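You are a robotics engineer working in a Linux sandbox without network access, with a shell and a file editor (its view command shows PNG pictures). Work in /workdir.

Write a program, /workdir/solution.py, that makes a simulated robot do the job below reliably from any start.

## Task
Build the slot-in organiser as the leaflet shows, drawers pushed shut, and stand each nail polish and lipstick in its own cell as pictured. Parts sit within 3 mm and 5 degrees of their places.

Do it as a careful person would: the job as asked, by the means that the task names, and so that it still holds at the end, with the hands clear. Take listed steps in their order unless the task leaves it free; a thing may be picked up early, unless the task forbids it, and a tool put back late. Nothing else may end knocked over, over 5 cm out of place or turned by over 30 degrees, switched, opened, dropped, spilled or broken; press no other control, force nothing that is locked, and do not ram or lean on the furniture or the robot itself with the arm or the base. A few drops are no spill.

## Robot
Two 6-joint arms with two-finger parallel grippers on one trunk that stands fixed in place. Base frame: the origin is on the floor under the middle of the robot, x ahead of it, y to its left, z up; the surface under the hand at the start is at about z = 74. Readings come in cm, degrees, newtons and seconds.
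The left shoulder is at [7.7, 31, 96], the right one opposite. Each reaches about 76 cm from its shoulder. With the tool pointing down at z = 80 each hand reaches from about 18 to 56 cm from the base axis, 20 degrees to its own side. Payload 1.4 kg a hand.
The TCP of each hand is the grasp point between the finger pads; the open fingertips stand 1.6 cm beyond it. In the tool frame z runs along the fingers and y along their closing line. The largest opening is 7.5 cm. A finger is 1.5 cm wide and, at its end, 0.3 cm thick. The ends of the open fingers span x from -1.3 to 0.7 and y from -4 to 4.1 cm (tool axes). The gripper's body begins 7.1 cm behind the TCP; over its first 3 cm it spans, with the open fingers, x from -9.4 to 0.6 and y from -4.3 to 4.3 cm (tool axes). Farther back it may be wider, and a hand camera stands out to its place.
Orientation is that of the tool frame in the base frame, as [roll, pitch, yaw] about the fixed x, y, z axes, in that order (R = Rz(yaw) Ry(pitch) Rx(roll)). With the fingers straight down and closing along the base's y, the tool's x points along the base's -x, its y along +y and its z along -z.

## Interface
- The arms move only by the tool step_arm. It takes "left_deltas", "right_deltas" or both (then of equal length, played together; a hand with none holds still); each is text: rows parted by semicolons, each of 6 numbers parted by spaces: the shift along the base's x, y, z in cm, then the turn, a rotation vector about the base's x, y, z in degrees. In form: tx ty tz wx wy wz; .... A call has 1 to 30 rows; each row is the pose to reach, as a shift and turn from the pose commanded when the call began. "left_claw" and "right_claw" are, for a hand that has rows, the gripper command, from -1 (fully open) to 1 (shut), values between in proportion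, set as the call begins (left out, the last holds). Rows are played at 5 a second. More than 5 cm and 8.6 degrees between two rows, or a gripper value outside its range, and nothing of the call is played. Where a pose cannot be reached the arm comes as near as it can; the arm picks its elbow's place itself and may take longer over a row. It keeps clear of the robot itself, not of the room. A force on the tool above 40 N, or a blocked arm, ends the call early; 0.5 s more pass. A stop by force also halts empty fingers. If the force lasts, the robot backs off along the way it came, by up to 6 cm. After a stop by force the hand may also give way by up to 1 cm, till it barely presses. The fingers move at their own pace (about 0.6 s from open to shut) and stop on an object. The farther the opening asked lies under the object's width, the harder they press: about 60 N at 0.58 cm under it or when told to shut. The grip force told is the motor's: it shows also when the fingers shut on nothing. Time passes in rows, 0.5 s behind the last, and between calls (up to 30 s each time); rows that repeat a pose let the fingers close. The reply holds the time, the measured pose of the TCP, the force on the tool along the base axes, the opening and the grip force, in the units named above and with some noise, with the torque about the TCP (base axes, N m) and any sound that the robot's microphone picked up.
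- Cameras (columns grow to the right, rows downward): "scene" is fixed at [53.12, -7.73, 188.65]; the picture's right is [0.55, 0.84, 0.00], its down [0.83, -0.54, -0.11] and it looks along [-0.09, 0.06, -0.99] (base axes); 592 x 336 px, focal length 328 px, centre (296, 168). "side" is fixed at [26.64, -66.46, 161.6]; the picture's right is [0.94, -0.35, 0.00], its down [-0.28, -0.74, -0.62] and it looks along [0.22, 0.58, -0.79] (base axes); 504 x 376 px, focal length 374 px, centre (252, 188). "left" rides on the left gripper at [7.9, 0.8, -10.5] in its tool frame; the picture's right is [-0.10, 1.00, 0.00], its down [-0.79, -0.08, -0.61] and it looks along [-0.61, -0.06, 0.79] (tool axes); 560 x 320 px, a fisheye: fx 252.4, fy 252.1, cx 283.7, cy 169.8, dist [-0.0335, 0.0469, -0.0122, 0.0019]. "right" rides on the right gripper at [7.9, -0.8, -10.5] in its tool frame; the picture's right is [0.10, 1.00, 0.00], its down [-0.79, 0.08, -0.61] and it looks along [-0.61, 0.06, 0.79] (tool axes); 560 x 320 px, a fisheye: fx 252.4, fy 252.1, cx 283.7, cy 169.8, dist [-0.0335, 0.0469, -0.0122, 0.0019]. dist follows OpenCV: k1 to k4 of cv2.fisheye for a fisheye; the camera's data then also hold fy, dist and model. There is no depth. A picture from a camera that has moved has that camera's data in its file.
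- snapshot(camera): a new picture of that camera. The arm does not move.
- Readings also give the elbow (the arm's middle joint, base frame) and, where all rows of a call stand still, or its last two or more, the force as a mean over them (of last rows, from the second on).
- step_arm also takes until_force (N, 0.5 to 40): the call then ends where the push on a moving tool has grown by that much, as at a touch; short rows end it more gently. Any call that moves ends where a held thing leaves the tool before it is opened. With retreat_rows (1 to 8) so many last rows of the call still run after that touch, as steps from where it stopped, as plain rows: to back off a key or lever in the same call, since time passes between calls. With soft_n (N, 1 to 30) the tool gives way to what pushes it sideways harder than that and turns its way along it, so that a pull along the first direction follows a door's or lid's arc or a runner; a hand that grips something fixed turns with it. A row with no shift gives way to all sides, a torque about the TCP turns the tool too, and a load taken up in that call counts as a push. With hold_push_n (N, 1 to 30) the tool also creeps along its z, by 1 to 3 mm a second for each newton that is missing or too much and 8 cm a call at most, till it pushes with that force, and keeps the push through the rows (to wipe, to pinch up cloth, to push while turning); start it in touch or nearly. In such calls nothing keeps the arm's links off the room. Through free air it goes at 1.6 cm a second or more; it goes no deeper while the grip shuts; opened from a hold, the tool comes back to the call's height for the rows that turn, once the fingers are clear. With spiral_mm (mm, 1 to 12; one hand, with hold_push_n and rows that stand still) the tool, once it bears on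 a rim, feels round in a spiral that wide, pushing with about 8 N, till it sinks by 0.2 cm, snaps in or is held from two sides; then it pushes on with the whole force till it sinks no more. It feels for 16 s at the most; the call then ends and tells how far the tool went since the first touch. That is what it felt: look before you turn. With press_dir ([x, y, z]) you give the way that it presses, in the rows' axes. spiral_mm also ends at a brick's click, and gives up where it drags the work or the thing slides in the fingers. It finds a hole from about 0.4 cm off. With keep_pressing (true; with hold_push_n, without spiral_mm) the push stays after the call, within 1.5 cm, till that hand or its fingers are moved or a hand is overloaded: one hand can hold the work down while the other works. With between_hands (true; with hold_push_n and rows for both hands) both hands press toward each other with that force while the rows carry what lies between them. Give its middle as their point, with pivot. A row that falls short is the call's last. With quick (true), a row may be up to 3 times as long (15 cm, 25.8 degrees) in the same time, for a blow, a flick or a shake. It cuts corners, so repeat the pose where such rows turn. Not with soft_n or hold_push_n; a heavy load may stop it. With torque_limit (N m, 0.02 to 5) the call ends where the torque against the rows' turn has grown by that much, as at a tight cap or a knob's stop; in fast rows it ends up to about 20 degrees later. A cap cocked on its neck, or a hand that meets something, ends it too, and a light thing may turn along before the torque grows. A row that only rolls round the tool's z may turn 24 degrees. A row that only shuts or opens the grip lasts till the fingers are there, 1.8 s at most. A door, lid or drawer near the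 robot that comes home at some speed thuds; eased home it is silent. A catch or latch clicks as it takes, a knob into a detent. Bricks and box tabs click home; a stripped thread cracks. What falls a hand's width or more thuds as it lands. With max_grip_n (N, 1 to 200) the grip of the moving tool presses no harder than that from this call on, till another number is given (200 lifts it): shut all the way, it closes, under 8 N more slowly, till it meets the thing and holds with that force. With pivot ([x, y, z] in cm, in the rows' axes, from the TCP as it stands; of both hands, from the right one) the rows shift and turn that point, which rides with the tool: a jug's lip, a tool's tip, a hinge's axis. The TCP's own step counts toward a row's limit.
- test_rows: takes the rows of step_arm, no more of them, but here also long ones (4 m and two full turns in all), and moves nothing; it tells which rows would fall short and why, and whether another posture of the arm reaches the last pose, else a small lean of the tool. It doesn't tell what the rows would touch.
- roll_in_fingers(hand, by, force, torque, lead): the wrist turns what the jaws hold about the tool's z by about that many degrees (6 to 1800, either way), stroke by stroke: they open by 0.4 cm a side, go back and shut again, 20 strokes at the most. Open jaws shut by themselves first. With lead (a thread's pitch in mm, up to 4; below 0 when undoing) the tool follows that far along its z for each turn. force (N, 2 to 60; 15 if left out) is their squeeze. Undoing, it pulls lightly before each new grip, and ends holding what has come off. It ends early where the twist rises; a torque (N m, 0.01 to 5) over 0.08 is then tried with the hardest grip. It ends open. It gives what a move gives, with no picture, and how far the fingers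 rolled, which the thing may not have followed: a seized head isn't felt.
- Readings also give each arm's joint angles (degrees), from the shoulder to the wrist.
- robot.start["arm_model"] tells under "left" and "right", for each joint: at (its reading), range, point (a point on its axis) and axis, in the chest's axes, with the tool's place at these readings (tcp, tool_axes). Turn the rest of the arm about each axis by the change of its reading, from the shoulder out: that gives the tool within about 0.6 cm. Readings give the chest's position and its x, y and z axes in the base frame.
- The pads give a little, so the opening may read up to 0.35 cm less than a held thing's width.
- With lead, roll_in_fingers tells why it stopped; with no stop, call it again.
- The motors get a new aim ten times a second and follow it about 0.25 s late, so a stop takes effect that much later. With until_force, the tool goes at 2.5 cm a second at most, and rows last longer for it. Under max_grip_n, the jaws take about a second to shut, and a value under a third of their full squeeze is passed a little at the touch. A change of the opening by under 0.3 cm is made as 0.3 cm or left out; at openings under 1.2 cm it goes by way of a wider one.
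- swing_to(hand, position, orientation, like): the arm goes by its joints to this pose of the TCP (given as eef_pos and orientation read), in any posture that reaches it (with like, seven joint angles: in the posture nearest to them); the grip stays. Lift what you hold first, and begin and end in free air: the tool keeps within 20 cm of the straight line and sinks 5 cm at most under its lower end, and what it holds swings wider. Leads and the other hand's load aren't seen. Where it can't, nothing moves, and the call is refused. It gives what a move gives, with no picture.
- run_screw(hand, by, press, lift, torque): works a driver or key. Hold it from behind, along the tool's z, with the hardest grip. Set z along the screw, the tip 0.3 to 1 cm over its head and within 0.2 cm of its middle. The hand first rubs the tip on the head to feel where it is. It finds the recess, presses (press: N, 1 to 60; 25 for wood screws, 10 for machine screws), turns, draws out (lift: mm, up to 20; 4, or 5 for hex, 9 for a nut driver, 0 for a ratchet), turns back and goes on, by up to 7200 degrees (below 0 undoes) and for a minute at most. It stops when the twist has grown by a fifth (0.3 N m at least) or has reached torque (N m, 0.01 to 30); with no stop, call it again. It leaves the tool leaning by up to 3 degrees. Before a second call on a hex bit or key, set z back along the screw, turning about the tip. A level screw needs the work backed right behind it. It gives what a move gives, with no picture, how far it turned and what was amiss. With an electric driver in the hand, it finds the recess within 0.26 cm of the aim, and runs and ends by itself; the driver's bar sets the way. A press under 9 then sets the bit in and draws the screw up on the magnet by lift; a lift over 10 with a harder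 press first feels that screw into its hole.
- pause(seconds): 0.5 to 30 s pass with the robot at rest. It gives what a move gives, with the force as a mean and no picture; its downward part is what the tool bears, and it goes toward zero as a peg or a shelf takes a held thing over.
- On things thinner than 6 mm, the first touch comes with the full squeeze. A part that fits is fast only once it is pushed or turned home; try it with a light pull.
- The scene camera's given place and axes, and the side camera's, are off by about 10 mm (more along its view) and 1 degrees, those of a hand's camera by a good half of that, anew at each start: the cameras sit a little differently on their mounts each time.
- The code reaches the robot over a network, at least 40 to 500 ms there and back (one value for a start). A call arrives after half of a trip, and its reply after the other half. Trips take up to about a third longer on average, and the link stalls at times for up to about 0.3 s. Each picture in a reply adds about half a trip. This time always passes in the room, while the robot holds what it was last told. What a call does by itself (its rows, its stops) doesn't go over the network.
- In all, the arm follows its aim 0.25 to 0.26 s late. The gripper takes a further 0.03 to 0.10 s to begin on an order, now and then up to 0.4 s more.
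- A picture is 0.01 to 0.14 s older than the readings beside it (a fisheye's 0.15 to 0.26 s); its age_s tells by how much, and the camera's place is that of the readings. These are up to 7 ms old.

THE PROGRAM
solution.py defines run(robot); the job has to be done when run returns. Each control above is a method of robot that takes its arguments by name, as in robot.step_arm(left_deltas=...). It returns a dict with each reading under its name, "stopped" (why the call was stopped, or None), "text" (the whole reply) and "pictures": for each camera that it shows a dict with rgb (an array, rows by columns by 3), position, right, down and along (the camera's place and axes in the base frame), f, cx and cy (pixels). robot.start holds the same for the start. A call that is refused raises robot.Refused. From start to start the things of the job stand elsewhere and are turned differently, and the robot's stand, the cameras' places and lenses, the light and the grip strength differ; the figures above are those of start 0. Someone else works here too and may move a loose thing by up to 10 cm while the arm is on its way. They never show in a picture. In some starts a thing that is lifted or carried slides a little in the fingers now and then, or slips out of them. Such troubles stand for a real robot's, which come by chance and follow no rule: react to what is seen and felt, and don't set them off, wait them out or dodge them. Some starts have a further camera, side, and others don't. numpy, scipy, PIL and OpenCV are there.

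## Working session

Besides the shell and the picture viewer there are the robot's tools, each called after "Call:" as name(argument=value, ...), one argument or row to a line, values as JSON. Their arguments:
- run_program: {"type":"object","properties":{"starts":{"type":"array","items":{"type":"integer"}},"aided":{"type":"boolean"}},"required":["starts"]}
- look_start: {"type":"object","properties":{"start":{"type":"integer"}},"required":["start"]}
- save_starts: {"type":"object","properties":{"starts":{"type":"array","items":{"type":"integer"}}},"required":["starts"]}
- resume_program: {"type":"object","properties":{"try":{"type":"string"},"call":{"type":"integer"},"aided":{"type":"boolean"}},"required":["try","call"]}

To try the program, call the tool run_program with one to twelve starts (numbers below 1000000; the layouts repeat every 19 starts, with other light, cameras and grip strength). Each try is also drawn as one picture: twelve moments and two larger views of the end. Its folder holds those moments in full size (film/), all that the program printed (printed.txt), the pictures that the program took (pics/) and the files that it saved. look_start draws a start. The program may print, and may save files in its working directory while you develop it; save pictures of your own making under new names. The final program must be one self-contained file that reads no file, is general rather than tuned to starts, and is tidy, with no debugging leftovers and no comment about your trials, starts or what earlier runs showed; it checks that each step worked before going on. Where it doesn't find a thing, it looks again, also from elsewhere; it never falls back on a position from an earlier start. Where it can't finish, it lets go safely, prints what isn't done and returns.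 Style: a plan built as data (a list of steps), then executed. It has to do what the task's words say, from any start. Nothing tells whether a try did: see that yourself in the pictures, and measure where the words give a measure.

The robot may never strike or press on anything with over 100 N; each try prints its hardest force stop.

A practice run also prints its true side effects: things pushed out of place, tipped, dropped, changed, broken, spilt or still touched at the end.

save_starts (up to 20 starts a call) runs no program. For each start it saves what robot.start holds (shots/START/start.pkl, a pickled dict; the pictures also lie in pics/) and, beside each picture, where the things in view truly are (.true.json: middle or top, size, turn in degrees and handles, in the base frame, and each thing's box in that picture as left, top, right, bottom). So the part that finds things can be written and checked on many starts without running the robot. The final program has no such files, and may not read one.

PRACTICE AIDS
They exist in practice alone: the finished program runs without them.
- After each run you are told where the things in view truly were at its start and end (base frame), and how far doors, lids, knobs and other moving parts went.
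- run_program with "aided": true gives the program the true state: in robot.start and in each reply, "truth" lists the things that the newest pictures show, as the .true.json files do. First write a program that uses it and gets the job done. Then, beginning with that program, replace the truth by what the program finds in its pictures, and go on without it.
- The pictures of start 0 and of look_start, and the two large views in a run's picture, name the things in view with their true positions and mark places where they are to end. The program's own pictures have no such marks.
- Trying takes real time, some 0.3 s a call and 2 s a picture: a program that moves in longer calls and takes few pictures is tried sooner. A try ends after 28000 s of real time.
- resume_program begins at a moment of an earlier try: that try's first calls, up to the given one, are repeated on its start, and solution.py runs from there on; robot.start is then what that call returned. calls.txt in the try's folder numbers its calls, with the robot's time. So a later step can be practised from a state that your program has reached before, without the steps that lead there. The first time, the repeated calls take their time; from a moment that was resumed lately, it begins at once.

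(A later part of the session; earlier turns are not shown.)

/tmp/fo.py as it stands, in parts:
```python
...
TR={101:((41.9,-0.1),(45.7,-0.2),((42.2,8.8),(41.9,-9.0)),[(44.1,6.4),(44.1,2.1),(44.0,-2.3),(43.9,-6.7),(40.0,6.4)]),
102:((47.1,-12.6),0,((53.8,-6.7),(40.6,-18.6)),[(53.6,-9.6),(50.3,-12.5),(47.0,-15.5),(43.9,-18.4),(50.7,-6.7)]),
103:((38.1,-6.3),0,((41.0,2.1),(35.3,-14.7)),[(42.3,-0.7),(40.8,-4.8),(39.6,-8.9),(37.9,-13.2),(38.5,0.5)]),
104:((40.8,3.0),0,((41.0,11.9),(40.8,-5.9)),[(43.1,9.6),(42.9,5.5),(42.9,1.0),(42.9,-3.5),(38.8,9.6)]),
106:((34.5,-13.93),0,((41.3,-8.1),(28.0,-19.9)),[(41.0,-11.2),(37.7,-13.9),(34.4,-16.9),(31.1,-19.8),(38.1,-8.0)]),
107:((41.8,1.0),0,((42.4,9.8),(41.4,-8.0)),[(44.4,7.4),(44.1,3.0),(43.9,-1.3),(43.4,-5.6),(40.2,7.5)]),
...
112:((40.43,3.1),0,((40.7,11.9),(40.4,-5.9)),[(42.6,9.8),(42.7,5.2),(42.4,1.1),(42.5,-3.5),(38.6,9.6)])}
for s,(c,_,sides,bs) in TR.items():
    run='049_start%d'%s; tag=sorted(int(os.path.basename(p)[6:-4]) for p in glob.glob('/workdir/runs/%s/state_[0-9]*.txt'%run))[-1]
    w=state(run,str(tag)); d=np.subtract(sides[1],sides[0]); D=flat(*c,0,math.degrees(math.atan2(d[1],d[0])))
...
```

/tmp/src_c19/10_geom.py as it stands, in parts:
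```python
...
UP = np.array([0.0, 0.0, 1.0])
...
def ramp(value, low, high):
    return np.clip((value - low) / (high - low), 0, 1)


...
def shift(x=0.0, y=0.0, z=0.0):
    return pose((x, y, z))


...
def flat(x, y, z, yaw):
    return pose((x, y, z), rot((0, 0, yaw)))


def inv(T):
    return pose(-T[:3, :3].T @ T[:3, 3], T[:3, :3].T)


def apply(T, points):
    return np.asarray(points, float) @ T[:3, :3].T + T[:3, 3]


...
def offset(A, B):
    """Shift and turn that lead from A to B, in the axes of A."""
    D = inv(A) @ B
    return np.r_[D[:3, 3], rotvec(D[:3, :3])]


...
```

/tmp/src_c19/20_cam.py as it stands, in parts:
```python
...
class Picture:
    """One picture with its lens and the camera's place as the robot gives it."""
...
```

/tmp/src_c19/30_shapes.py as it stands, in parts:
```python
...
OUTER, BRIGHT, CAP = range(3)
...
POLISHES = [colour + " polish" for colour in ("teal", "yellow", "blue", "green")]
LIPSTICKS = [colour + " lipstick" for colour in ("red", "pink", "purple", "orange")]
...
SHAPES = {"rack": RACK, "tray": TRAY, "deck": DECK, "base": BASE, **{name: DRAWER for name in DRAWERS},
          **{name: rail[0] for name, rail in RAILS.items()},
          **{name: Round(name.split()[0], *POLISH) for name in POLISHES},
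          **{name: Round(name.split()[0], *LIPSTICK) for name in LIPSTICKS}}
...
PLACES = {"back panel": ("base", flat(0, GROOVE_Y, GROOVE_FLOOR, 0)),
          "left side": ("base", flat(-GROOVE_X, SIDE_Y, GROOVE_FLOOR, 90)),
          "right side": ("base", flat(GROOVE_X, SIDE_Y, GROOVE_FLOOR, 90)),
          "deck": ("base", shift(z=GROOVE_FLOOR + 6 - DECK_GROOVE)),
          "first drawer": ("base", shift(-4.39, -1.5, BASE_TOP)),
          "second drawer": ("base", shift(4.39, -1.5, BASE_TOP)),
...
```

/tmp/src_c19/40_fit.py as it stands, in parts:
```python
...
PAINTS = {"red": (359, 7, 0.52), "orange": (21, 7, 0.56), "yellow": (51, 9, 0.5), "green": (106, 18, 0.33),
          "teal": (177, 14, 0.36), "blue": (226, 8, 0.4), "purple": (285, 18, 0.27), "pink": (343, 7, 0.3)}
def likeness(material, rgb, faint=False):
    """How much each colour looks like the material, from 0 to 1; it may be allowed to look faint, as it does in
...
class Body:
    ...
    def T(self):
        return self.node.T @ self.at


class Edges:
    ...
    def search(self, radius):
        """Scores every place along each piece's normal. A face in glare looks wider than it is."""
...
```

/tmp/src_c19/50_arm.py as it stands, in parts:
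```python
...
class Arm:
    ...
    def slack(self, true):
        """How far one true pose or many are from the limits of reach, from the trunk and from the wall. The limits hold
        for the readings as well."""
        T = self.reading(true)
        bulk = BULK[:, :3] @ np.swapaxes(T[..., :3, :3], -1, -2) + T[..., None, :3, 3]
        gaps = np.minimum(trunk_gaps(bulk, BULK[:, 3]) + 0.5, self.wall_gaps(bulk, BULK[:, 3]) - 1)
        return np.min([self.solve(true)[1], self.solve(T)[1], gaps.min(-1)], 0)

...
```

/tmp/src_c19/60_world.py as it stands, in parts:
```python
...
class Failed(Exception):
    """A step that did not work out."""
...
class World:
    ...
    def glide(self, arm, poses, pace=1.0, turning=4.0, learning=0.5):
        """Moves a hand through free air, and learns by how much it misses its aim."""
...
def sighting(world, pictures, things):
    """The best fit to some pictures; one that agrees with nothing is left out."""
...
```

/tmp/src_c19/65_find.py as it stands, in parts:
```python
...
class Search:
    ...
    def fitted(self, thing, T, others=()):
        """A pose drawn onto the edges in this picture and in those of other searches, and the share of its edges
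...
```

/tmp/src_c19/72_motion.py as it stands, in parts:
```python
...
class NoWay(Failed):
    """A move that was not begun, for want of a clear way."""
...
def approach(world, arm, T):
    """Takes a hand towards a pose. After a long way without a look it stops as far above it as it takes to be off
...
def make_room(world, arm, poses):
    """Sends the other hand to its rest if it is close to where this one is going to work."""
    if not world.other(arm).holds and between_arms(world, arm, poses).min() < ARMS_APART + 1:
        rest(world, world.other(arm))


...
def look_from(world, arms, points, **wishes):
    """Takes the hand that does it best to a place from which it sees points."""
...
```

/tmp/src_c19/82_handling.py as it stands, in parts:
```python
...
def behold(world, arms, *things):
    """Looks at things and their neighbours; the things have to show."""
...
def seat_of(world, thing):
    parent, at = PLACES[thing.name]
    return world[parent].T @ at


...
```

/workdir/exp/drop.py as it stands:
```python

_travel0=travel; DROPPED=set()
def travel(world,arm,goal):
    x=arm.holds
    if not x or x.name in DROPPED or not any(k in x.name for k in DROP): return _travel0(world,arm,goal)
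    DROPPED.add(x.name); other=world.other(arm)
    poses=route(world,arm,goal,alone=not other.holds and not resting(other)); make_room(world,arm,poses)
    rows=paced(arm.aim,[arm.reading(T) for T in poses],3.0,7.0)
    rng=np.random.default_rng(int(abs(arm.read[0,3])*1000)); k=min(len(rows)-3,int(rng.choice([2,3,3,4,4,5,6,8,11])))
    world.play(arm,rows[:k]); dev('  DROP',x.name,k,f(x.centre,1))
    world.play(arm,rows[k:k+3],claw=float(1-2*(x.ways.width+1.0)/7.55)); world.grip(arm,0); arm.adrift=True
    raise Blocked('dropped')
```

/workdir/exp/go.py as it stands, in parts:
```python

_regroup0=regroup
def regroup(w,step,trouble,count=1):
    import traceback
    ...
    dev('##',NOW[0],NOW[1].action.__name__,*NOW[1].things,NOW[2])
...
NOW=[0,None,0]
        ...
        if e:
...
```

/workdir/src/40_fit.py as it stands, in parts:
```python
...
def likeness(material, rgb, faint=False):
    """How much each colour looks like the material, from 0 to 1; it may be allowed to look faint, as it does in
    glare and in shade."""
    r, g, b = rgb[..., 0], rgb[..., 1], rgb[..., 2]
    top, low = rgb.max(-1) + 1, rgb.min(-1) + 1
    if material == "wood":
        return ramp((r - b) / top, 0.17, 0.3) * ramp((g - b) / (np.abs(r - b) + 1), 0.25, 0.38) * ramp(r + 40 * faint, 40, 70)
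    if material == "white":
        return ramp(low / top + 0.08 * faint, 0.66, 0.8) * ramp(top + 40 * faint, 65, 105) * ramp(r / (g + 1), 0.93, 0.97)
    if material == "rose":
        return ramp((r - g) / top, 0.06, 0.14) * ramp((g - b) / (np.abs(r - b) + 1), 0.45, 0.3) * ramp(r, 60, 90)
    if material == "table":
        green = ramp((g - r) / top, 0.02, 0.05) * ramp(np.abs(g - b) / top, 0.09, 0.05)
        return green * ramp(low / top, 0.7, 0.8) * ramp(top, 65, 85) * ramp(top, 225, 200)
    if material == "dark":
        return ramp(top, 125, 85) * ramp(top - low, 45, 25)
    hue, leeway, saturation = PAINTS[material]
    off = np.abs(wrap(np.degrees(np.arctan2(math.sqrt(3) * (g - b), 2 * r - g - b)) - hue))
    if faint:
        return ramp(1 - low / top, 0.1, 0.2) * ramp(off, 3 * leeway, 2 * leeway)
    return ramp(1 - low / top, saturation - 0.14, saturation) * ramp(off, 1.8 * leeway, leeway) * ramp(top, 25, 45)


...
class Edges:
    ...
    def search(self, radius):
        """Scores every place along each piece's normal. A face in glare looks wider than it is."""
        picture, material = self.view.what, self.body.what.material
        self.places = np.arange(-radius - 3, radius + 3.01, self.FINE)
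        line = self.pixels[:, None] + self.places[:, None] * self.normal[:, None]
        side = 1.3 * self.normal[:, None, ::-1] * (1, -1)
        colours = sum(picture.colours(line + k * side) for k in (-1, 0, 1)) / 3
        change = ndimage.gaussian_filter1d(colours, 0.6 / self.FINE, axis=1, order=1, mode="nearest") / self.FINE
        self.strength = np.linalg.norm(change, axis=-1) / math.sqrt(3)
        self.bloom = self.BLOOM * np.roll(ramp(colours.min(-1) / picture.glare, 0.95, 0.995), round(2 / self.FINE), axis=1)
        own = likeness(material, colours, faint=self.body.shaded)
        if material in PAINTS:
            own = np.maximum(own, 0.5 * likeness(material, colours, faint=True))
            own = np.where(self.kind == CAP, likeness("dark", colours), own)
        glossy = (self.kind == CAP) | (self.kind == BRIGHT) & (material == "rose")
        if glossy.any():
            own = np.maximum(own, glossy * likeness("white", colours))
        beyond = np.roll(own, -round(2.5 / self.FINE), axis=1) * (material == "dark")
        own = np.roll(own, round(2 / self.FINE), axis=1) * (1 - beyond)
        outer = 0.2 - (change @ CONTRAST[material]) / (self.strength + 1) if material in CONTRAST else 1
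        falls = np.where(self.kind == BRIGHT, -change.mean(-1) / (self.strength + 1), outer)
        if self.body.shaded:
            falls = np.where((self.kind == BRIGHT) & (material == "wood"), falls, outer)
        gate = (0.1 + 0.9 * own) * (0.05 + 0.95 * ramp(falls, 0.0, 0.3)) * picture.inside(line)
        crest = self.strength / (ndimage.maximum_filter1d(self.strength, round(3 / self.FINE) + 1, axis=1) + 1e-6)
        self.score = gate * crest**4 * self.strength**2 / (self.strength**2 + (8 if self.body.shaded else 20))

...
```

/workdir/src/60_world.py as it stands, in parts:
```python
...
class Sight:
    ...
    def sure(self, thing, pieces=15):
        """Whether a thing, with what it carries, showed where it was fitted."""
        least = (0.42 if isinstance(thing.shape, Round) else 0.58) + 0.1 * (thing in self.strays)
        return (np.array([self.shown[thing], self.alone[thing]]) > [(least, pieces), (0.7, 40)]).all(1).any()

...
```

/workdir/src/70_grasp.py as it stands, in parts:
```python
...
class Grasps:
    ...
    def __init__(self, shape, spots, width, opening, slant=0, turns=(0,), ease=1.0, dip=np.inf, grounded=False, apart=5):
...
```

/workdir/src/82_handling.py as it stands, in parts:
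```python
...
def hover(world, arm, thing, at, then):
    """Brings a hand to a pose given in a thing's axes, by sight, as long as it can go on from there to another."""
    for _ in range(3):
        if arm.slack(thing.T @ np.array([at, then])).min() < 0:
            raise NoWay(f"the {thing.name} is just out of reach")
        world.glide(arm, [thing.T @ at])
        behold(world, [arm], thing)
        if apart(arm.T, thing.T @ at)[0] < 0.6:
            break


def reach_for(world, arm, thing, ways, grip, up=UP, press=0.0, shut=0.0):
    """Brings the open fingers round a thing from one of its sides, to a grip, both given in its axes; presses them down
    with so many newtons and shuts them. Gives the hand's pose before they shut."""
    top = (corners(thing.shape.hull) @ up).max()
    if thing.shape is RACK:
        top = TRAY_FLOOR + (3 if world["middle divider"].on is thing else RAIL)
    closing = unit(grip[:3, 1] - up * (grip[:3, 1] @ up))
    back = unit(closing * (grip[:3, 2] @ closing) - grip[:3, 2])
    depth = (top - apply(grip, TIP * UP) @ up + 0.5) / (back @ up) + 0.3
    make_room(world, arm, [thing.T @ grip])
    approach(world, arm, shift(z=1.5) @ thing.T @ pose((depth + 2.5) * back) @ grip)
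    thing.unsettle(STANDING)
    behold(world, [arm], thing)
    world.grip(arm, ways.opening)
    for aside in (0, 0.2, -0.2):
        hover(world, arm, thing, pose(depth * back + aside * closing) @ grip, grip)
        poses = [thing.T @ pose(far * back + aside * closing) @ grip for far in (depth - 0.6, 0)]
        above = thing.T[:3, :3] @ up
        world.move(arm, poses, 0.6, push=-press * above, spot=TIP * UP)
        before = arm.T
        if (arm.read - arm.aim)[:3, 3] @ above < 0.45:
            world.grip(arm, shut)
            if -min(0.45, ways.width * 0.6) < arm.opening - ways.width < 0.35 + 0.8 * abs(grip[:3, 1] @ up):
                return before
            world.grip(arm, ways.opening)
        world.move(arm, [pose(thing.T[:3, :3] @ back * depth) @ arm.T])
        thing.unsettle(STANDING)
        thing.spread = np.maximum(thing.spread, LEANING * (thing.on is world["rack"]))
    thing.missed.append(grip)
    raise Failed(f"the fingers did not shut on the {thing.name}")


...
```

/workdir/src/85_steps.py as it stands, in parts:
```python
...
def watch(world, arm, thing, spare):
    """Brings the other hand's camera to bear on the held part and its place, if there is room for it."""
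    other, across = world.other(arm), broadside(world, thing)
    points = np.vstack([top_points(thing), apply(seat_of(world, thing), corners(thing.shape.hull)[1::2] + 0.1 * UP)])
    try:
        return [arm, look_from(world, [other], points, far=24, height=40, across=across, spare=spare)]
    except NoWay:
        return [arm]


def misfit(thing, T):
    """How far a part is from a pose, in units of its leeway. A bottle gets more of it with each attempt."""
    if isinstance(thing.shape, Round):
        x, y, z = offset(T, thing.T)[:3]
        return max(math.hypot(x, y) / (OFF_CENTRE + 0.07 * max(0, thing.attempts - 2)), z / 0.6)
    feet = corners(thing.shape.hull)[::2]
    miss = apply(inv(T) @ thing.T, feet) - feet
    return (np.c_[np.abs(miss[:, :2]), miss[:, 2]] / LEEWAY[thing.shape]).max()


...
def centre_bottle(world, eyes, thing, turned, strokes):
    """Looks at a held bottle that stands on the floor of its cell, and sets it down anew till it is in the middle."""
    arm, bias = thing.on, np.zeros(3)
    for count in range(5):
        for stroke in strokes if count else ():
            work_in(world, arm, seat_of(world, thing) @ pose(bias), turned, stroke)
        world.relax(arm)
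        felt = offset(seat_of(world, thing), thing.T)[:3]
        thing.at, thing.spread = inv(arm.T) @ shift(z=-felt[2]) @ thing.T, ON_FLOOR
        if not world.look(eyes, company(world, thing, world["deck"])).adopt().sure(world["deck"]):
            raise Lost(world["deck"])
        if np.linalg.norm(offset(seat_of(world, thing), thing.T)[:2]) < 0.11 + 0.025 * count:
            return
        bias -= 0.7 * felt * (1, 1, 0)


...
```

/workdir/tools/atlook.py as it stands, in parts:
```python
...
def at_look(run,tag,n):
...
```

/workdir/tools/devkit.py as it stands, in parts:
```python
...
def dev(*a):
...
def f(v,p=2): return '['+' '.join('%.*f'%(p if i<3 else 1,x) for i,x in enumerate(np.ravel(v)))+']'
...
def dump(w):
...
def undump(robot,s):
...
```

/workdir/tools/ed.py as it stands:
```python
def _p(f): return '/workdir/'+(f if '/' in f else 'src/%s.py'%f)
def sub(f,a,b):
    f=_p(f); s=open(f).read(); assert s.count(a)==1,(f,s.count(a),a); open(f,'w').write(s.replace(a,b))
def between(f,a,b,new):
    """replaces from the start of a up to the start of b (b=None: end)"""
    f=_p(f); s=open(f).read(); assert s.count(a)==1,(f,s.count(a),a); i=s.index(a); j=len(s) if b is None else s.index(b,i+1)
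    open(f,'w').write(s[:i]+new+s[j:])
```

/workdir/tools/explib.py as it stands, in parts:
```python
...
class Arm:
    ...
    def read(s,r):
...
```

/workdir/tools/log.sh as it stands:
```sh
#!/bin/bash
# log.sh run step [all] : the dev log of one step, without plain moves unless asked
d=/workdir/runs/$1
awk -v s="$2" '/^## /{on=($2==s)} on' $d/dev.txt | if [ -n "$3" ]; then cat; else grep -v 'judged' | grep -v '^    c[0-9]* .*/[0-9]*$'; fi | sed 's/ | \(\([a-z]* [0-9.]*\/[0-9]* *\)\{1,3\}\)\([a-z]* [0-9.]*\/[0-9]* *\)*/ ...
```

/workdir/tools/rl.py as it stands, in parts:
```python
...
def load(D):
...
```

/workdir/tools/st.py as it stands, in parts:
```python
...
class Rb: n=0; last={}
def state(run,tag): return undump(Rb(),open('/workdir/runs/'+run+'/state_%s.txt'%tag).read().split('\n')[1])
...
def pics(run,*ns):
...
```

```bash
cd /workdir && cat > /tmp/rt.py <<'E'
import sys; variants_=sys.argv[1:]
src=open('/tmp/fo.py').read(); exec(src[:src.index('for s,(c')])
import pickle
D=pickle.load(open('/tmp/rs_049_start101.pkl','rb'))+pickle.load(open('/tmp/rs_049_start106.pkl','rb'))
final={}
for s,(c,_,sides,bs) in TR.items():
    run='049_start%d'%s; w=state(run,'26' if s!=104 else '24'); d=np.subtract(sides[1],sides[0]); F=flat(*c,0,math.degrees(math.atan2(d[1],d[0])))
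    for n,b in zip(POLISHES+LIPSTICKS,bs):
        if w[n].attempts==1: final[run,n]=(apply(inv(F),(*b,0))-PLACES[n][1][:3,3])[:2]
def trial(kind,spec):
    for n in SHAPES:
        if kind in n: SHAPES[n].__init__(n.split()[0],*spec)
    R={}
    for run,n,j,ws,P,things,reads in D:
        if kind not in n: continue
        w=undump(Rb(),ws); pics={}
        for a,p in P.items(): pics[getattr(w,a)]=q=Picture.__new__(Picture); q.__dict__.update(p)
        s=sighting(w,pics,[w[t] for t in things]); seat=s.nodes[w['deck']].T@PLACES[n][1]; T=s.nodes[w[n]].T
        e=apply(inv(seat),apply(T,4*UP))[:2]; Rz=(inv(seat)@T)[:2,:2]
        R.setdefault((run,n),{})[j]=e; R[run,n]['R']=Rz; R[run,n]['s%d'%j]=s.alone[w[n]][0]
    def st(v): v=np.array(v); return 'm %.3f,%.3f sd %.3f,%.3f'%(*v.mean(0),*v.std(0))
    ok=[(k,r) for k,r in R.items() if 0 in r and 1 in r]
    print(kind,spec,'\n   after-before',st([(r[1]-r[0])@r['R'] for k,r in ok]),'| true-after',st([(final[k]-r[1])@r['R'] for k,r in ok if k in final]),'| true-before',st([(final[k]-r[0])@r['R'] for k,r in ok if k in final]),'sup %.3f %.3f'%tuple(np.mean([(r['s0'],r['s1']) for k,r in ok],0)),flush=True)
for v in variants_: trial(*eval(v))
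E
P='"polish",[1.35,(%s,0,%s,True),(%s,4.5,%s,False)]'
(timeout 560 python3 /tmp/rt.py "$(printf $P 1.5 3.43 0.73 7.95)" "$(printf $P 1.5 3.43 0.73 7.85)" "$(printf $P 1.5 3.43 0.73 8.05)" '"lipstick",[1.02,(1.09,0,7.4,True)]' > /tmp/rt1.txt 2>&1 &); timeout 560 python3 /tmp/rt.py "$(printf $P 1.5 3.33 0.73 7.95)" "$(printf $P 1.5 3.53 0.73 7.95)" '"lipstick",[1.02,(1.09,0,7.35,True)]' '"lipstick",[1.02,(1.09,0,7.45,True)]' > /tmp/rt2.txt 2>&1; sleep 10; cat /tmp/rt?.txt
```

```text
polish [1.35, (1.5, 0, 3.43, True), (0.73, 4.5, 7.95, False)] 
   after-before m 0.040,-0.005 sd 0.103,0.054 | true-after m 0.068,-0.001 sd 0.039,0.053 | true-before m 0.117,-0.008 sd 0.061,0.080 sup 0.783 0.869
polish [1.35, (1.5, 0, 3.43, True), (0.73, 4.5, 7.85, False)] 
   after-before m 0.039,-0.006 sd 0.103,0.052 | true-after m 0.066,-0.000 sd 0.039,0.053 | true-before m 0.114,-0.006 sd 0.063,0.082 sup 0.766 0.864
polish [1.35, (1.5, 0, 3.43, True), (0.73, 4.5, 8.05, False)] 
   after-before m 0.041,-0.006 sd 0.103,0.053 | true-after m 0.070,-0.002 sd 0.040,0.053 | true-before m 0.120,-0.008 sd 0.059,0.079 sup 0.781 0.871
lipstick [1.02, (1.09, 0, 7.4, True)] 
   after-before m -0.029,0.005 sd 0.130,0.063 | true-after m 0.077,-0.028 sd 0.070,0.043 | true-before m 0.028,-0.033 sd 0.045,0.077 sup 0.646 0.782
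polish [1.35, (1.5, 0, 3.33, True), (0.73, 4.5, 7.95, False)] 
   after-before m 0.007,-0.004 sd 0.113,0.056 | true-after m 0.042,0.001 sd 0.040,0.051 | true-before m 0.062,-0.006 sd 0.056,0.081 sup 0.774 0.867
polish [1.35, (1.5, 0, 3.53, True), (0.73, 4.5, 7.95, False)] 
   after-before m 0.076,-0.003 sd 0.102,0.049 | true-after m 0.095,-0.003 sd 0.040,0.056 | true-before m 0.177,-0.007 sd 0.074,0.079 sup 0.771 0.866
lipstick [1.02, (1.09, 0, 7.35, True)] 
   after-before m -0.048,0.006 sd 0.123,0.067 | true-after m 0.059,-0.006 sd 0.074,0.061 | true-before m -0.020,-0.024 sd 0.044,0.079 sup 0.641 0.781
lipstick [1.02, (1.09, 0, 7.45, True)] 
   after-before m -0.016,0.004 sd 0.127,0.071 | true-after m 0.101,-0.012 sd 0.069,0.062 | true-before m 0.097,-0.028 sd 0.068,0.077 sup 0.640 0.781
```

```bash
cd /workdir; P='"polish",[1.35,(%s,0,%s,True),(%s,4.5,%s,False)]'
(timeout 400 python3 /tmp/rt.py "$(printf $P 1.5 3.25 0.73 7.95)" "$(printf $P 1.53 3.3 0.73 8.0)" > /tmp/rt1.txt 2>&1 &); timeout 400 python3 /tmp/rt.py "$(printf $P 1.5 3.18 0.73 8.0)" "$(printf $P 1.47 3.3 0.73 8.0)" > /tmp/rt2.txt 2>&1; sleep 8; cat /tmp/rt?.txt
```

```text
polish [1.35, (1.5, 0, 3.25, True), (0.73, 4.5, 7.95, False)] 
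   after-before m -0.007,-0.005 sd 0.050,0.056 | true-after m 0.021,0.003 sd 0.042,0.049 | true-before m 0.013,-0.002 sd 0.058,0.081 sup 0.760 0.867
polish [1.35, (1.53, 0, 3.3, True), (0.73, 4.5, 8.0, False)] 
   after-before m 0.007,-0.008 sd 0.048,0.050 | true-after m 0.011,-0.002 sd 0.040,0.047 | true-before m 0.016,-0.010 sd 0.054,0.073 sup 0.774 0.866
polish [1.35, (1.5, 0, 3.18, True), (0.73, 4.5, 8.0, False)] 
   after-before m -0.032,-0.006 sd 0.053,0.055 | true-after m 0.001,-0.001 sd 0.045,0.050 | true-before m -0.032,-0.005 sd 0.066,0.081 sup 0.722 0.838
polish [1.35, (1.47, 0, 3.3, True), (0.73, 4.5, 8.0, False)] 
   after-before m 0.018,-0.002 sd 0.054,0.053 | true-after m 0.057,0.004 sd 0.043,0.051 | true-before m 0.073,0.004 sd 0.056,0.081 sup 0.757 0.844
```

```bash
cd /workdir && python3 - <<'E'
exec(open('tools/ed.py').read())
sub('30_shapes','[1.35, (1.5, 0, 3.43, True), (0.73, 4.5, 7.95, False)]','[1.35, (1.53, 0, 3.3, True), (0.73, 4.5, 8.0, False)]')
sub('85_steps','''        x, y, z = offset(T, thing.T)[:3]
''','''        x, y, z = apply(inv(T), thing.centre) - thing.middle
''')
sub('85_steps','''        if np.linalg.norm(offset(seat_of(world, thing), thing.T)[:2]) < 0.11 + 0.025 * count:''','''        if np.linalg.norm(apply(inv(seat_of(world, thing)), thing.centre)[:2]) < 0.11 + 0.025 * count:''')
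sub('60_world','''        """Whether a thing, with what it carries, showed where it was fitted."""
        least = (0.42 if isinstance(thing.shape, Round) else 0.58) + 0.1 * (thing in self.strays)
''','''        """Whether a thing, with what it carries, showed where it was fitted. One that was lost often may show poorly."""
        least = (0.42 if isinstance(thing.shape, Round) else 0.58) * (1 - 0.08 * min(thing.losses, 3))
        least += 0.1 * (thing in self.strays)
''')
sub('82_handling','''    """Brings a hand to a pose given in a thing's axes, by sight, as long as it can go on from there to another."""
    for _ in range(3):
        if arm.slack(thing.T @ np.array([at, then])).min() < 0:
            raise NoWay(f"the {thing.name} is just out of reach")
        world.glide(arm, [thing.T @ at])
        behold(world, [arm], thing)
''','''    """Brings a hand to a pose given in a thing's axes, by sight, as long as it can go on from there to another."""
    for _ in range(3):
        if arm.slack(thing.T @ np.array([at, then])).min() < 0:
            raise NoWay(f"the {thing.name} is just out of reach")
        world.glide(arm, [thing.T @ at])
        behold(world, [arm], thing)
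''')
E
cat > /tmp/rd.py <<'E'
import sys,io,contextlib
runs=sys.argv[1:]
exec(open('/workdir/tools/atlook.py').read())
import pickle
out=[]
for run in runs:
    txt=open('/workdir/runs/'+run+'/dev.txt').read()
    for k in (2,7,9,10,11):
        m=re.search(r'## %d [a-z_]* ([a-z ]*) 0\n(.*?)(?=\n##|\Z)'%k,txt,re.S)
        if not m: continue
        ns=[int(re.match(r' +L(\d+)',l)[1]) for l in m[2].split('\n') if re.match(r' +L(\d+) .*\| (fir|sec)dra',l)]
        for n in ns[:2]+ns[-1:]*(k>8):
            try:
                with contextlib.redirect_stdout(io.StringIO()): w,P,things=at_look(run,str(k),n)
            except BaseException as e: continue
            w.robot=None; out.append((run,n,dump(w),{a.name:p.__dict__ for a,p in P.items()},[t.name for t in things]))
pickle.dump(out,open('/tmp/rd_%s.pkl'%runs[0],'wb')); print(len(out))
E
(timeout 500 python3 /tmp/rd.py 049_start101 049_start110 049_start108 > /tmp/rd1.txt 2>&1 &); timeout 500 python3 /tmp/rd.py 049_start111 049_start105 049_start106 > /tmp/rd2.txt 2>&1; sleep 10; cat /tmp/rd?.txt; grep -n "losses" src/*.py
```

```text
17
20
src/60_world.py:40:        self.attempts, self.losses, self.missed, self.unchecked = 0, 0, [], None
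src/60_world.py:363:        least = (0.42 if isinstance(thing.shape, Round) else 0.58) * (1 - 0.08 * min(thing.losses, 3))
src/83_rescue.py:132:    costs += 0.08 * MEETINGS[:, 2, 3] + 2 * over_base + np.random.default_rng(thing.losses).uniform(0, 0.5, len(costs))
src/88_recover.py:25:    thing.losses += 1
src/88_recover.py:26:    if loose and thing.losses > 1 and not thing.held and thing.at is not None:
```

```bash
cd /workdir && cat > /tmp/re.py <<'E'
exec(open('/workdir/tools/st.py').read())
import pickle
D=pickle.load(open('/tmp/rd_049_start101.pkl','rb'))+pickle.load(open('/tmp/rd_049_start111.pkl','rb'))
out=[]
for run,n,ws,P,things in D:
    w=undump(Rb(),ws); pics={}
    for a,p in P.items(): pics[getattr(w,a)]=q=Picture.__new__(Picture); q.__dict__.update(p)
    s=sighting(w,pics,[w[t] for t in things]); d=[w[t] for t in things if 'drawer' in t][0]; a=list(s.views)[0]
    out.append((run[-3:],n,s.alone[d][0],inv(s.nodes[a].T)@s.nodes[d].T))
pickle.dump(out,open('/tmp/re_%s.pkl'%sys.argv[1],'wb'))
if sys.argv[1]!='0':
    for a,b in zip(pickle.load(open('/tmp/re_0.pkl','rb')),out):
        e=offset(a[3],b[3])
        print('%s/%d %.2f>%.2f%s;'%(a[0],a[1],a[2],b[2],f(e) if np.abs(e[:3]).max()>0.05 or np.abs(e[3:]).max()>0.6 else ''),end=' ')
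E
python3 /tmp/re.py 0; python3 - <<'E'
exec(open('tools/ed.py').read())
sub('40_fit','''        if self.body.shaded:
            falls =''','''        if material == "rose":
            falls = np.maximum(falls, outer)
        if self.body.shaded:
            falls =''')
sub('40_fit','0.45, 0.3) * ramp(r, 60, 90)','0.45, 0.3) * ramp(r + 30 * faint, 60, 90)')
sub('40_fit','''        if material in PAINTS:
            own = np.maximum(own, 0.5 * likeness(material, colours, faint=True))
            own = np.where(self.kind == CAP, likeness("dark", colours), own)
''','''        if material in (*PAINTS, "rose"):
            own = np.maximum(own, 0.5 * likeness(material, colours, faint=True))
            own = np.where(self.kind == CAP, likeness("dark", colours), own)
''')
E
python3 /tmp/re.py 1; grep -n "OUTER, \|BRIGHT" src/30_shapes.py | head
```

```text
7:OUTER, BRIGHT, CAP = range(3)
87:        return p[keep], t[keep], (n1 + n2)[keep], inward[keep], np.where(bright, BRIGHT, OUTER)[keep]Traceback (most recent call last):
  File "/tmp/re.py", line 1, in <module>
    exec(open('/workdir/tools/st.py').read())
  File "<string>", line 2, in <module>
    import re
  File "/tmp/re.py", line 1, in <module>
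    exec(open('/workdir/tools/st.py').read())
  File "<string>", line 4, in <module>
Traceback (most recent call last):
  File "/tmp/re.py", line 1, in <module>
    exec(open('/workdir/tools/st.py').read())
  File "<string>", line 2, in <module>
  File "/tmp/re.py", line 1, in <module>
    exec(open('/workdir/tools/st.py').read())
  File "<string>", line 4, in <module>
```

```bash
cd /workdir && mv /tmp/re.py /tmp/rose.py; rm -rf /tmp/__pycache__; cp src/40_fit.py /tmp/40_new.py; cp /tmp/src_c19/40_fit.py src/40_fit.py; python3 /tmp/rose.py 0; cp /tmp/40_new.py src/40_fit.py; python3 /tmp/rose.py 1
```

```text
101/17 0.87>0.89; 101/20 0.71>0.77; 101/257 0.97>0.97; 101/260 0.85>0.89; 101/293 0.67>0.73; 101/304 1.00>1.00; 101/307 0.93>0.93; 110/15 0.70>0.72; 110/18 0.51>0.59; 108/220 0.91>0.91; 108/223 0.83>0.86; 108/294 0.84>0.84; 108/297 0.68>0.71; 108/324 0.70>0.72; 108/336 0.83>0.84; 108/339 0.72>0.77; 108/381 0.77>0.77; 111/237 0.99>0.99; 111/240 0.97>0.97; 111/272 0.74>0.80; 111/283 0.99>0.99; 111/286 0.87>0.87; 111/311 0.90>0.93; 105/185 0.96>0.96; 105/188 0.94>0.94; 105/217 0.82>0.89; 105/229 0.99>0.99; 105/232 0.85>0.85; 105/257 0.78>0.87; 106/17 0.99>0.99; 106/20 0.97>0.97; 106/249 0.96>0.96; 106/252 0.94>0.97; 106/280 0.93>0.94; 106/292 0.99>0.99; 106/295 0.98>0.98; 106/330 0.81>0.81; 
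```

```bash
cd /workdir && python3 - <<'E'
exec(open('tools/ed.py').read())
sub('82_handling','''    make_room(world, arm, [thing.T @ grip])
    approach(world, arm, shift(z=1.5)''','''    thing.missed.append(grip)
    make_room(world, arm, [thing.T @ grip])
    approach(world, arm, shift(z=1.5)''')
sub('82_handling','''                return before
''','''                thing.missed.pop()
                return before
''')
sub('82_handling','''    thing.missed.append(grip)
    raise Failed(f"the fingers did not shut''','''    raise Failed(f"the fingers did not shut''')
sub('82_handling','''    with so many newtons and shuts them. Gives the hand's pose before they shut."""''','''    with so many newtons and shuts them. Gives the hand's pose before they shut. The grip counts as missed till then."""''')
sub('88_recover','''    thing.losses += 1
''','''    thing.missed, thing.losses = thing.missed if thing.losses else [], thing.losses + 1
''')
sub('85_steps','''    try:
        return [arm, look_from(world, [other], points, far=24, height=40, across=across, spare=spare)]''','''    height = (30, 40, 40, 55)[thing.attempts % 4]
    try:
        return [arm, look_from(world, [other], points, height=height, across=across, spare=spare)]''')
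E
bash tools/log.sh 049_start101 24 | grep -v "stroke spot" | cut -c1-170 | awk '/^## 24 fit_in purple lipstick 1/{on=1} on' | head -64
```

```text
## 24 fit_in purple lipstick 1
  L707 0.2s l[-0.40 0.16 -0.44 -0.8 -0.6 0.9] | teapol 0.86/15 dec 0.85/51 pinlip 0.58/15 
  L710 0.2s l[-0.12 0.10 0.08 1.3 0.7 0.2] | dec 0.78/147 teapol 0.80/31 bas 0.86/36 
  facing purple lipstick -161 -0.39
  facing purple lipstick -161 0.44
  L712 0.2s l[0.03 0.15 -0.28 0.4 0.7 0.7] | rac 0.78/47 bas 0.83/50 dec 0.94/71 
  facing purple lipstick -168 -0.39
  facing purple lipstick -168 -0.52
  facing purple lipstick -168 0.43
  facing purple lipstick -168 0.56
  EXAMINED True purlip c[51.1 11.3 75.8] yaw -168 tilt 100
  SEIZE left ways 1 cost 3.3 [0.4 0.0 1.4] tool tilt 11
  L714 0.2s l[-0.25 0.25 0.13 0.3 -0.3 0.9] | purlip 0.89/51 rac 0.68/50 bas 0.66/69 
  L717 0.2s l[0.10 0.05 0.00 0.0 0.2 -0.0] | purlip 0.80/55 rac 0.71/54 bas 0.57/68 
  HAND_OVER
  L722 0.2s l[0.20 0.01 0.19 -1.1 1.7 0.5] | purlip 0.93/30 grepol 0.64/78 oralip 0.97/65 grip[-0.09 -0.02 0.10 -0.9 -0.8 -0.0]
  SEIZE right ways 0 cost 2.7 [0.0 0.0 5.2] tool tilt 70
  L724 0.2s r[-0.11 -0.04 0.20 -2.3 0.2 1.6] | purlip 0.89/52 grepol 0.85/32 dec 0.81/82 grip[-0.13 -0.44 -0.30 -0.8 -4.1 0.1]
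  L727 0.3s r[0.21 -0.11 0.16 -0.2 -0.3 -0.1] | purlip 0.88/62 grepol 0.87/37 oralip 1.00/5 grip[0.01 0.31 0.02 0.7 -0.8 -0.0]
  L737 0.6s r[-0.08 -0.02 -0.23 -0.4 -1.7 1.2] l[-0.20 0.06 0.28 1.3 -0.7 0.1] | purlip 0.80/82 dec 0.81/332 middiv 0.97/30 grip[-0.28 0.07 0.45 0.7 0.1 -0.0]
  L740 0.5s r[-0.02 0.03 -0.01 0.3 0.0 0.0] l[0.05 -0.00 0.03 -0.0 -0.1 0.1] | purlip 0.71/76 dec 0.90/431 londiv 0.91/58 grip[-0.01 -0.01 -0.01 -0.1 0.3 0.0]
  L746 0.5s r[-0.03 -0.03 0.02 0.0 0.1 0.1] l[0.05 -0.00 -0.01 -0.0 -0.1 0.0] | purlip 0.46/53 dec 0.93/424 londiv 0.92/55 grip[-0.31 -0.03 -0.00 -0.2 0.2 0.0]
  L752 0.5s r[0.05 0.05 0.02 -0.1 0.1 -0.1] l[0.00 -0.02 0.01 -0.0 0.0 0.0] | purlip 0.46/58 dec 0.93/428 londiv 0.98/55 grip[-0.07 -0.02 -0.00 -0.1 0.4 0.0]
  L758 0.5s r[-0.01 0.02 0.02 -0.0 0.1 -0.0] l[0.02 -0.01 0.00 -0.0 -0.0 0.0] | purlip 0.51/60 dec 0.92/427 londiv 0.89/62 grip[0.00 -0.01 -0.00 -0.1 0.3 0.0]
   misfit 0.42 [0.03 -0.09 -0.02 0.3 0.2 0.1]
  L762 0.5s r[-0.05 -0.05 0.03 -0.0 -0.0 0.1] l[0.03 0.01 -0.03 -0.0 -0.0 -0.1] | purlip 0.61/88 dec 0.89/444 middiv 0.82/38 
   misfit 1.01 [0.22 -0.07 -0.02 -0.0 0.0 0.1]
  L765 0.3s l[0.00 0.22 -0.02 -0.3 -0.2 0.1] | purlip 0.58/37 dec 0.87/136 londiv 0.91/20 
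   misfit 1.08 [0.24 -0.05 -0.02 -0.0 0.0 0.1]
  L769 0.3s r[0.05 -0.01 -0.00 -0.4 -0.2 0.2] | purlip 0.78/38 dec 0.90/193 londiv 0.97/16 
   misfit 1.28 [0.27 -0.13 -0.02 -0.0 -0.0 0.1]
FAILED the purple lipstick does not sit in its place
== f24_1 call 769 cpu 103
## 24 fit_in purple lipstick 2
  L770 0.2s r[0.01 -0.00 0.00 0.0 -0.0 -0.0] | purlip 0.79/38 grepol 0.91/39 blupol 0.94/30 
  SEIZE left ways 0 cost 3.9 [0.0 0.0 5.2] tool tilt 15
  L774 0.2s l[-0.19 0.35 -0.06 1.4 -0.2 0.3] | purlip 0.28/31 dec 0.97/286 londiv 1.00/79 
FAILED the purple lipstick is not where it was
== f24_2 call 774 cpu 104
## 24 fit_in purple lipstick 3
  L778 0.3s r[-0.12 0.61 0.15 0.6 0.3 0.2] | blupol 0.84/20 pinlip 0.74/19 grepol 0.88/21 
  L780 0.2s l[0.05 0.24 0.05 0.4 -0.7 0.1] | blupol 0.94/29 pinlip 0.77/37 grepol 0.79/28 
  facing purple lipstick -0 0.27
  facing purple lipstick -0 1.17
  facing purple lipstick -0 -0.28
  facing purple lipstick -0 -1.20
  L783 0.3s r[-0.37 -0.39 0.41 -1.7 1.7 0.9] | blupol 0.52/31 pinlip 0.79/33 grepol 0.96/34 
  facing purple lipstick -0 0.24
  facing purple lipstick -0 1.51
  facing purple lipstick -0 0.65
  facing purple lipstick -0 -0.22
  facing purple lipstick -0 -1.64
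  facing purple lipstick -0 -0.77
  EXAMINED True purlip c[40.1 -1.7 84.9] yaw -0 tilt 2
  SEIZE left ways 0 cost 3.8 [0.0 0.0 5.2] tool tilt 12
  L787 0.4s l[-0.08 0.03 -0.02 0.2 0.2 0.0] | purlip 0.73/29 dec 0.92/287 londiv 0.99/81 
  L790 0.2s l[0.06 -0.04 0.03 -0.0 0.0 -0.0] | purlip 0.84/38 dec 0.83/231 londiv 0.98/101 
  L792 0.2s l[-0.11 0.11 -0.03 -0.2 -0.2 0.1] | purlip 0.75/42 dec 0.92/183 londiv 0.97/103 
  L799 0.5s l[-0.01 0.00 -0.03 -0.0 -0.1 -0.1] r[-0.08 0.12 0.17 -0.2 -0.8 0.6] | purlip 0.55/61 dec 0.85/318 londiv 0.96/94 grip[-0.20 0.10 0.39 1.4 1.1 -0.0]
  L802 0.4s l[0.03 -0.01 -0.01 0.0 -0.0 0.0] r[0.04 -0.02 0.03 -0.1 -0.1 0.0] | purlip 0.56/61 dec 0.87/294 middiv 0.97/55 grip[0.01 0.00 -0.01 0.0 -0.1 -0.0]
  L808 0.5s l[0.06 -0.04 0.07 -0.1 -0.0 -0.0] r[0.05 -0.00 -0.01 -0.0 -0.0 0.0] | purlip 0.56/48 dec 0.88/318 middiv 0.97/64 grip[-0.27 -0.02 -0.00 0.1 0.4 -0.0]
  L814 0.4s l[0.07 -0.02 0.01 0.0 -0.0 -0.0] r[0.04 0.01 -0.01 -0.0 -0.0 -0.0] | purlip 0.44/56 dec 0.89/317 londiv 0.95/123 grip[-0.16 0.01 -0.00 0.1 0.5 -0.0]
  L820 0.4s l[-0.01 0.01 -0.01 -0.0 -0.1 0.0] r[0.03 0.01 -0.01 0.0 -0.1 0.0] | purlip 0.53/48 dec 0.89/312 londiv 0.96/122 grip[-0.06 0.01 -0.00 0.0 0.6 -0.0]
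   misfit 0.05 [0.01 -0.01 -0.05 0.1 0.6 -0.0]
```

```bash
cd /workdir && (python3 tools/mock.py st/6/s.txt > /tmp/m1.txt 2>&1 &); python3 tools/mock.py st/15/s.txt | cut -c1-250; sleep 5; cut -c1-250 /tmp/m1.txt; python3 tools/go.py 99 9
```

```text
15 calls 341 pics 215 t 1144 cpu 35 1:site(40,-16|-135) pull 15.0 | 2:r:secdra r:bas r:pinlip | 3:l:purlip r:oralip l:rac | 9:r:firdra r:firdra
6 calls 333 pics 214 t 1091 cpu 37 1:site(42,0|-90) pull 13.5 | 2:r:secdra r:bas l:pinlip r:bas r:oralip | 3:l:redlip l:rac
3501 lines
call 0
```

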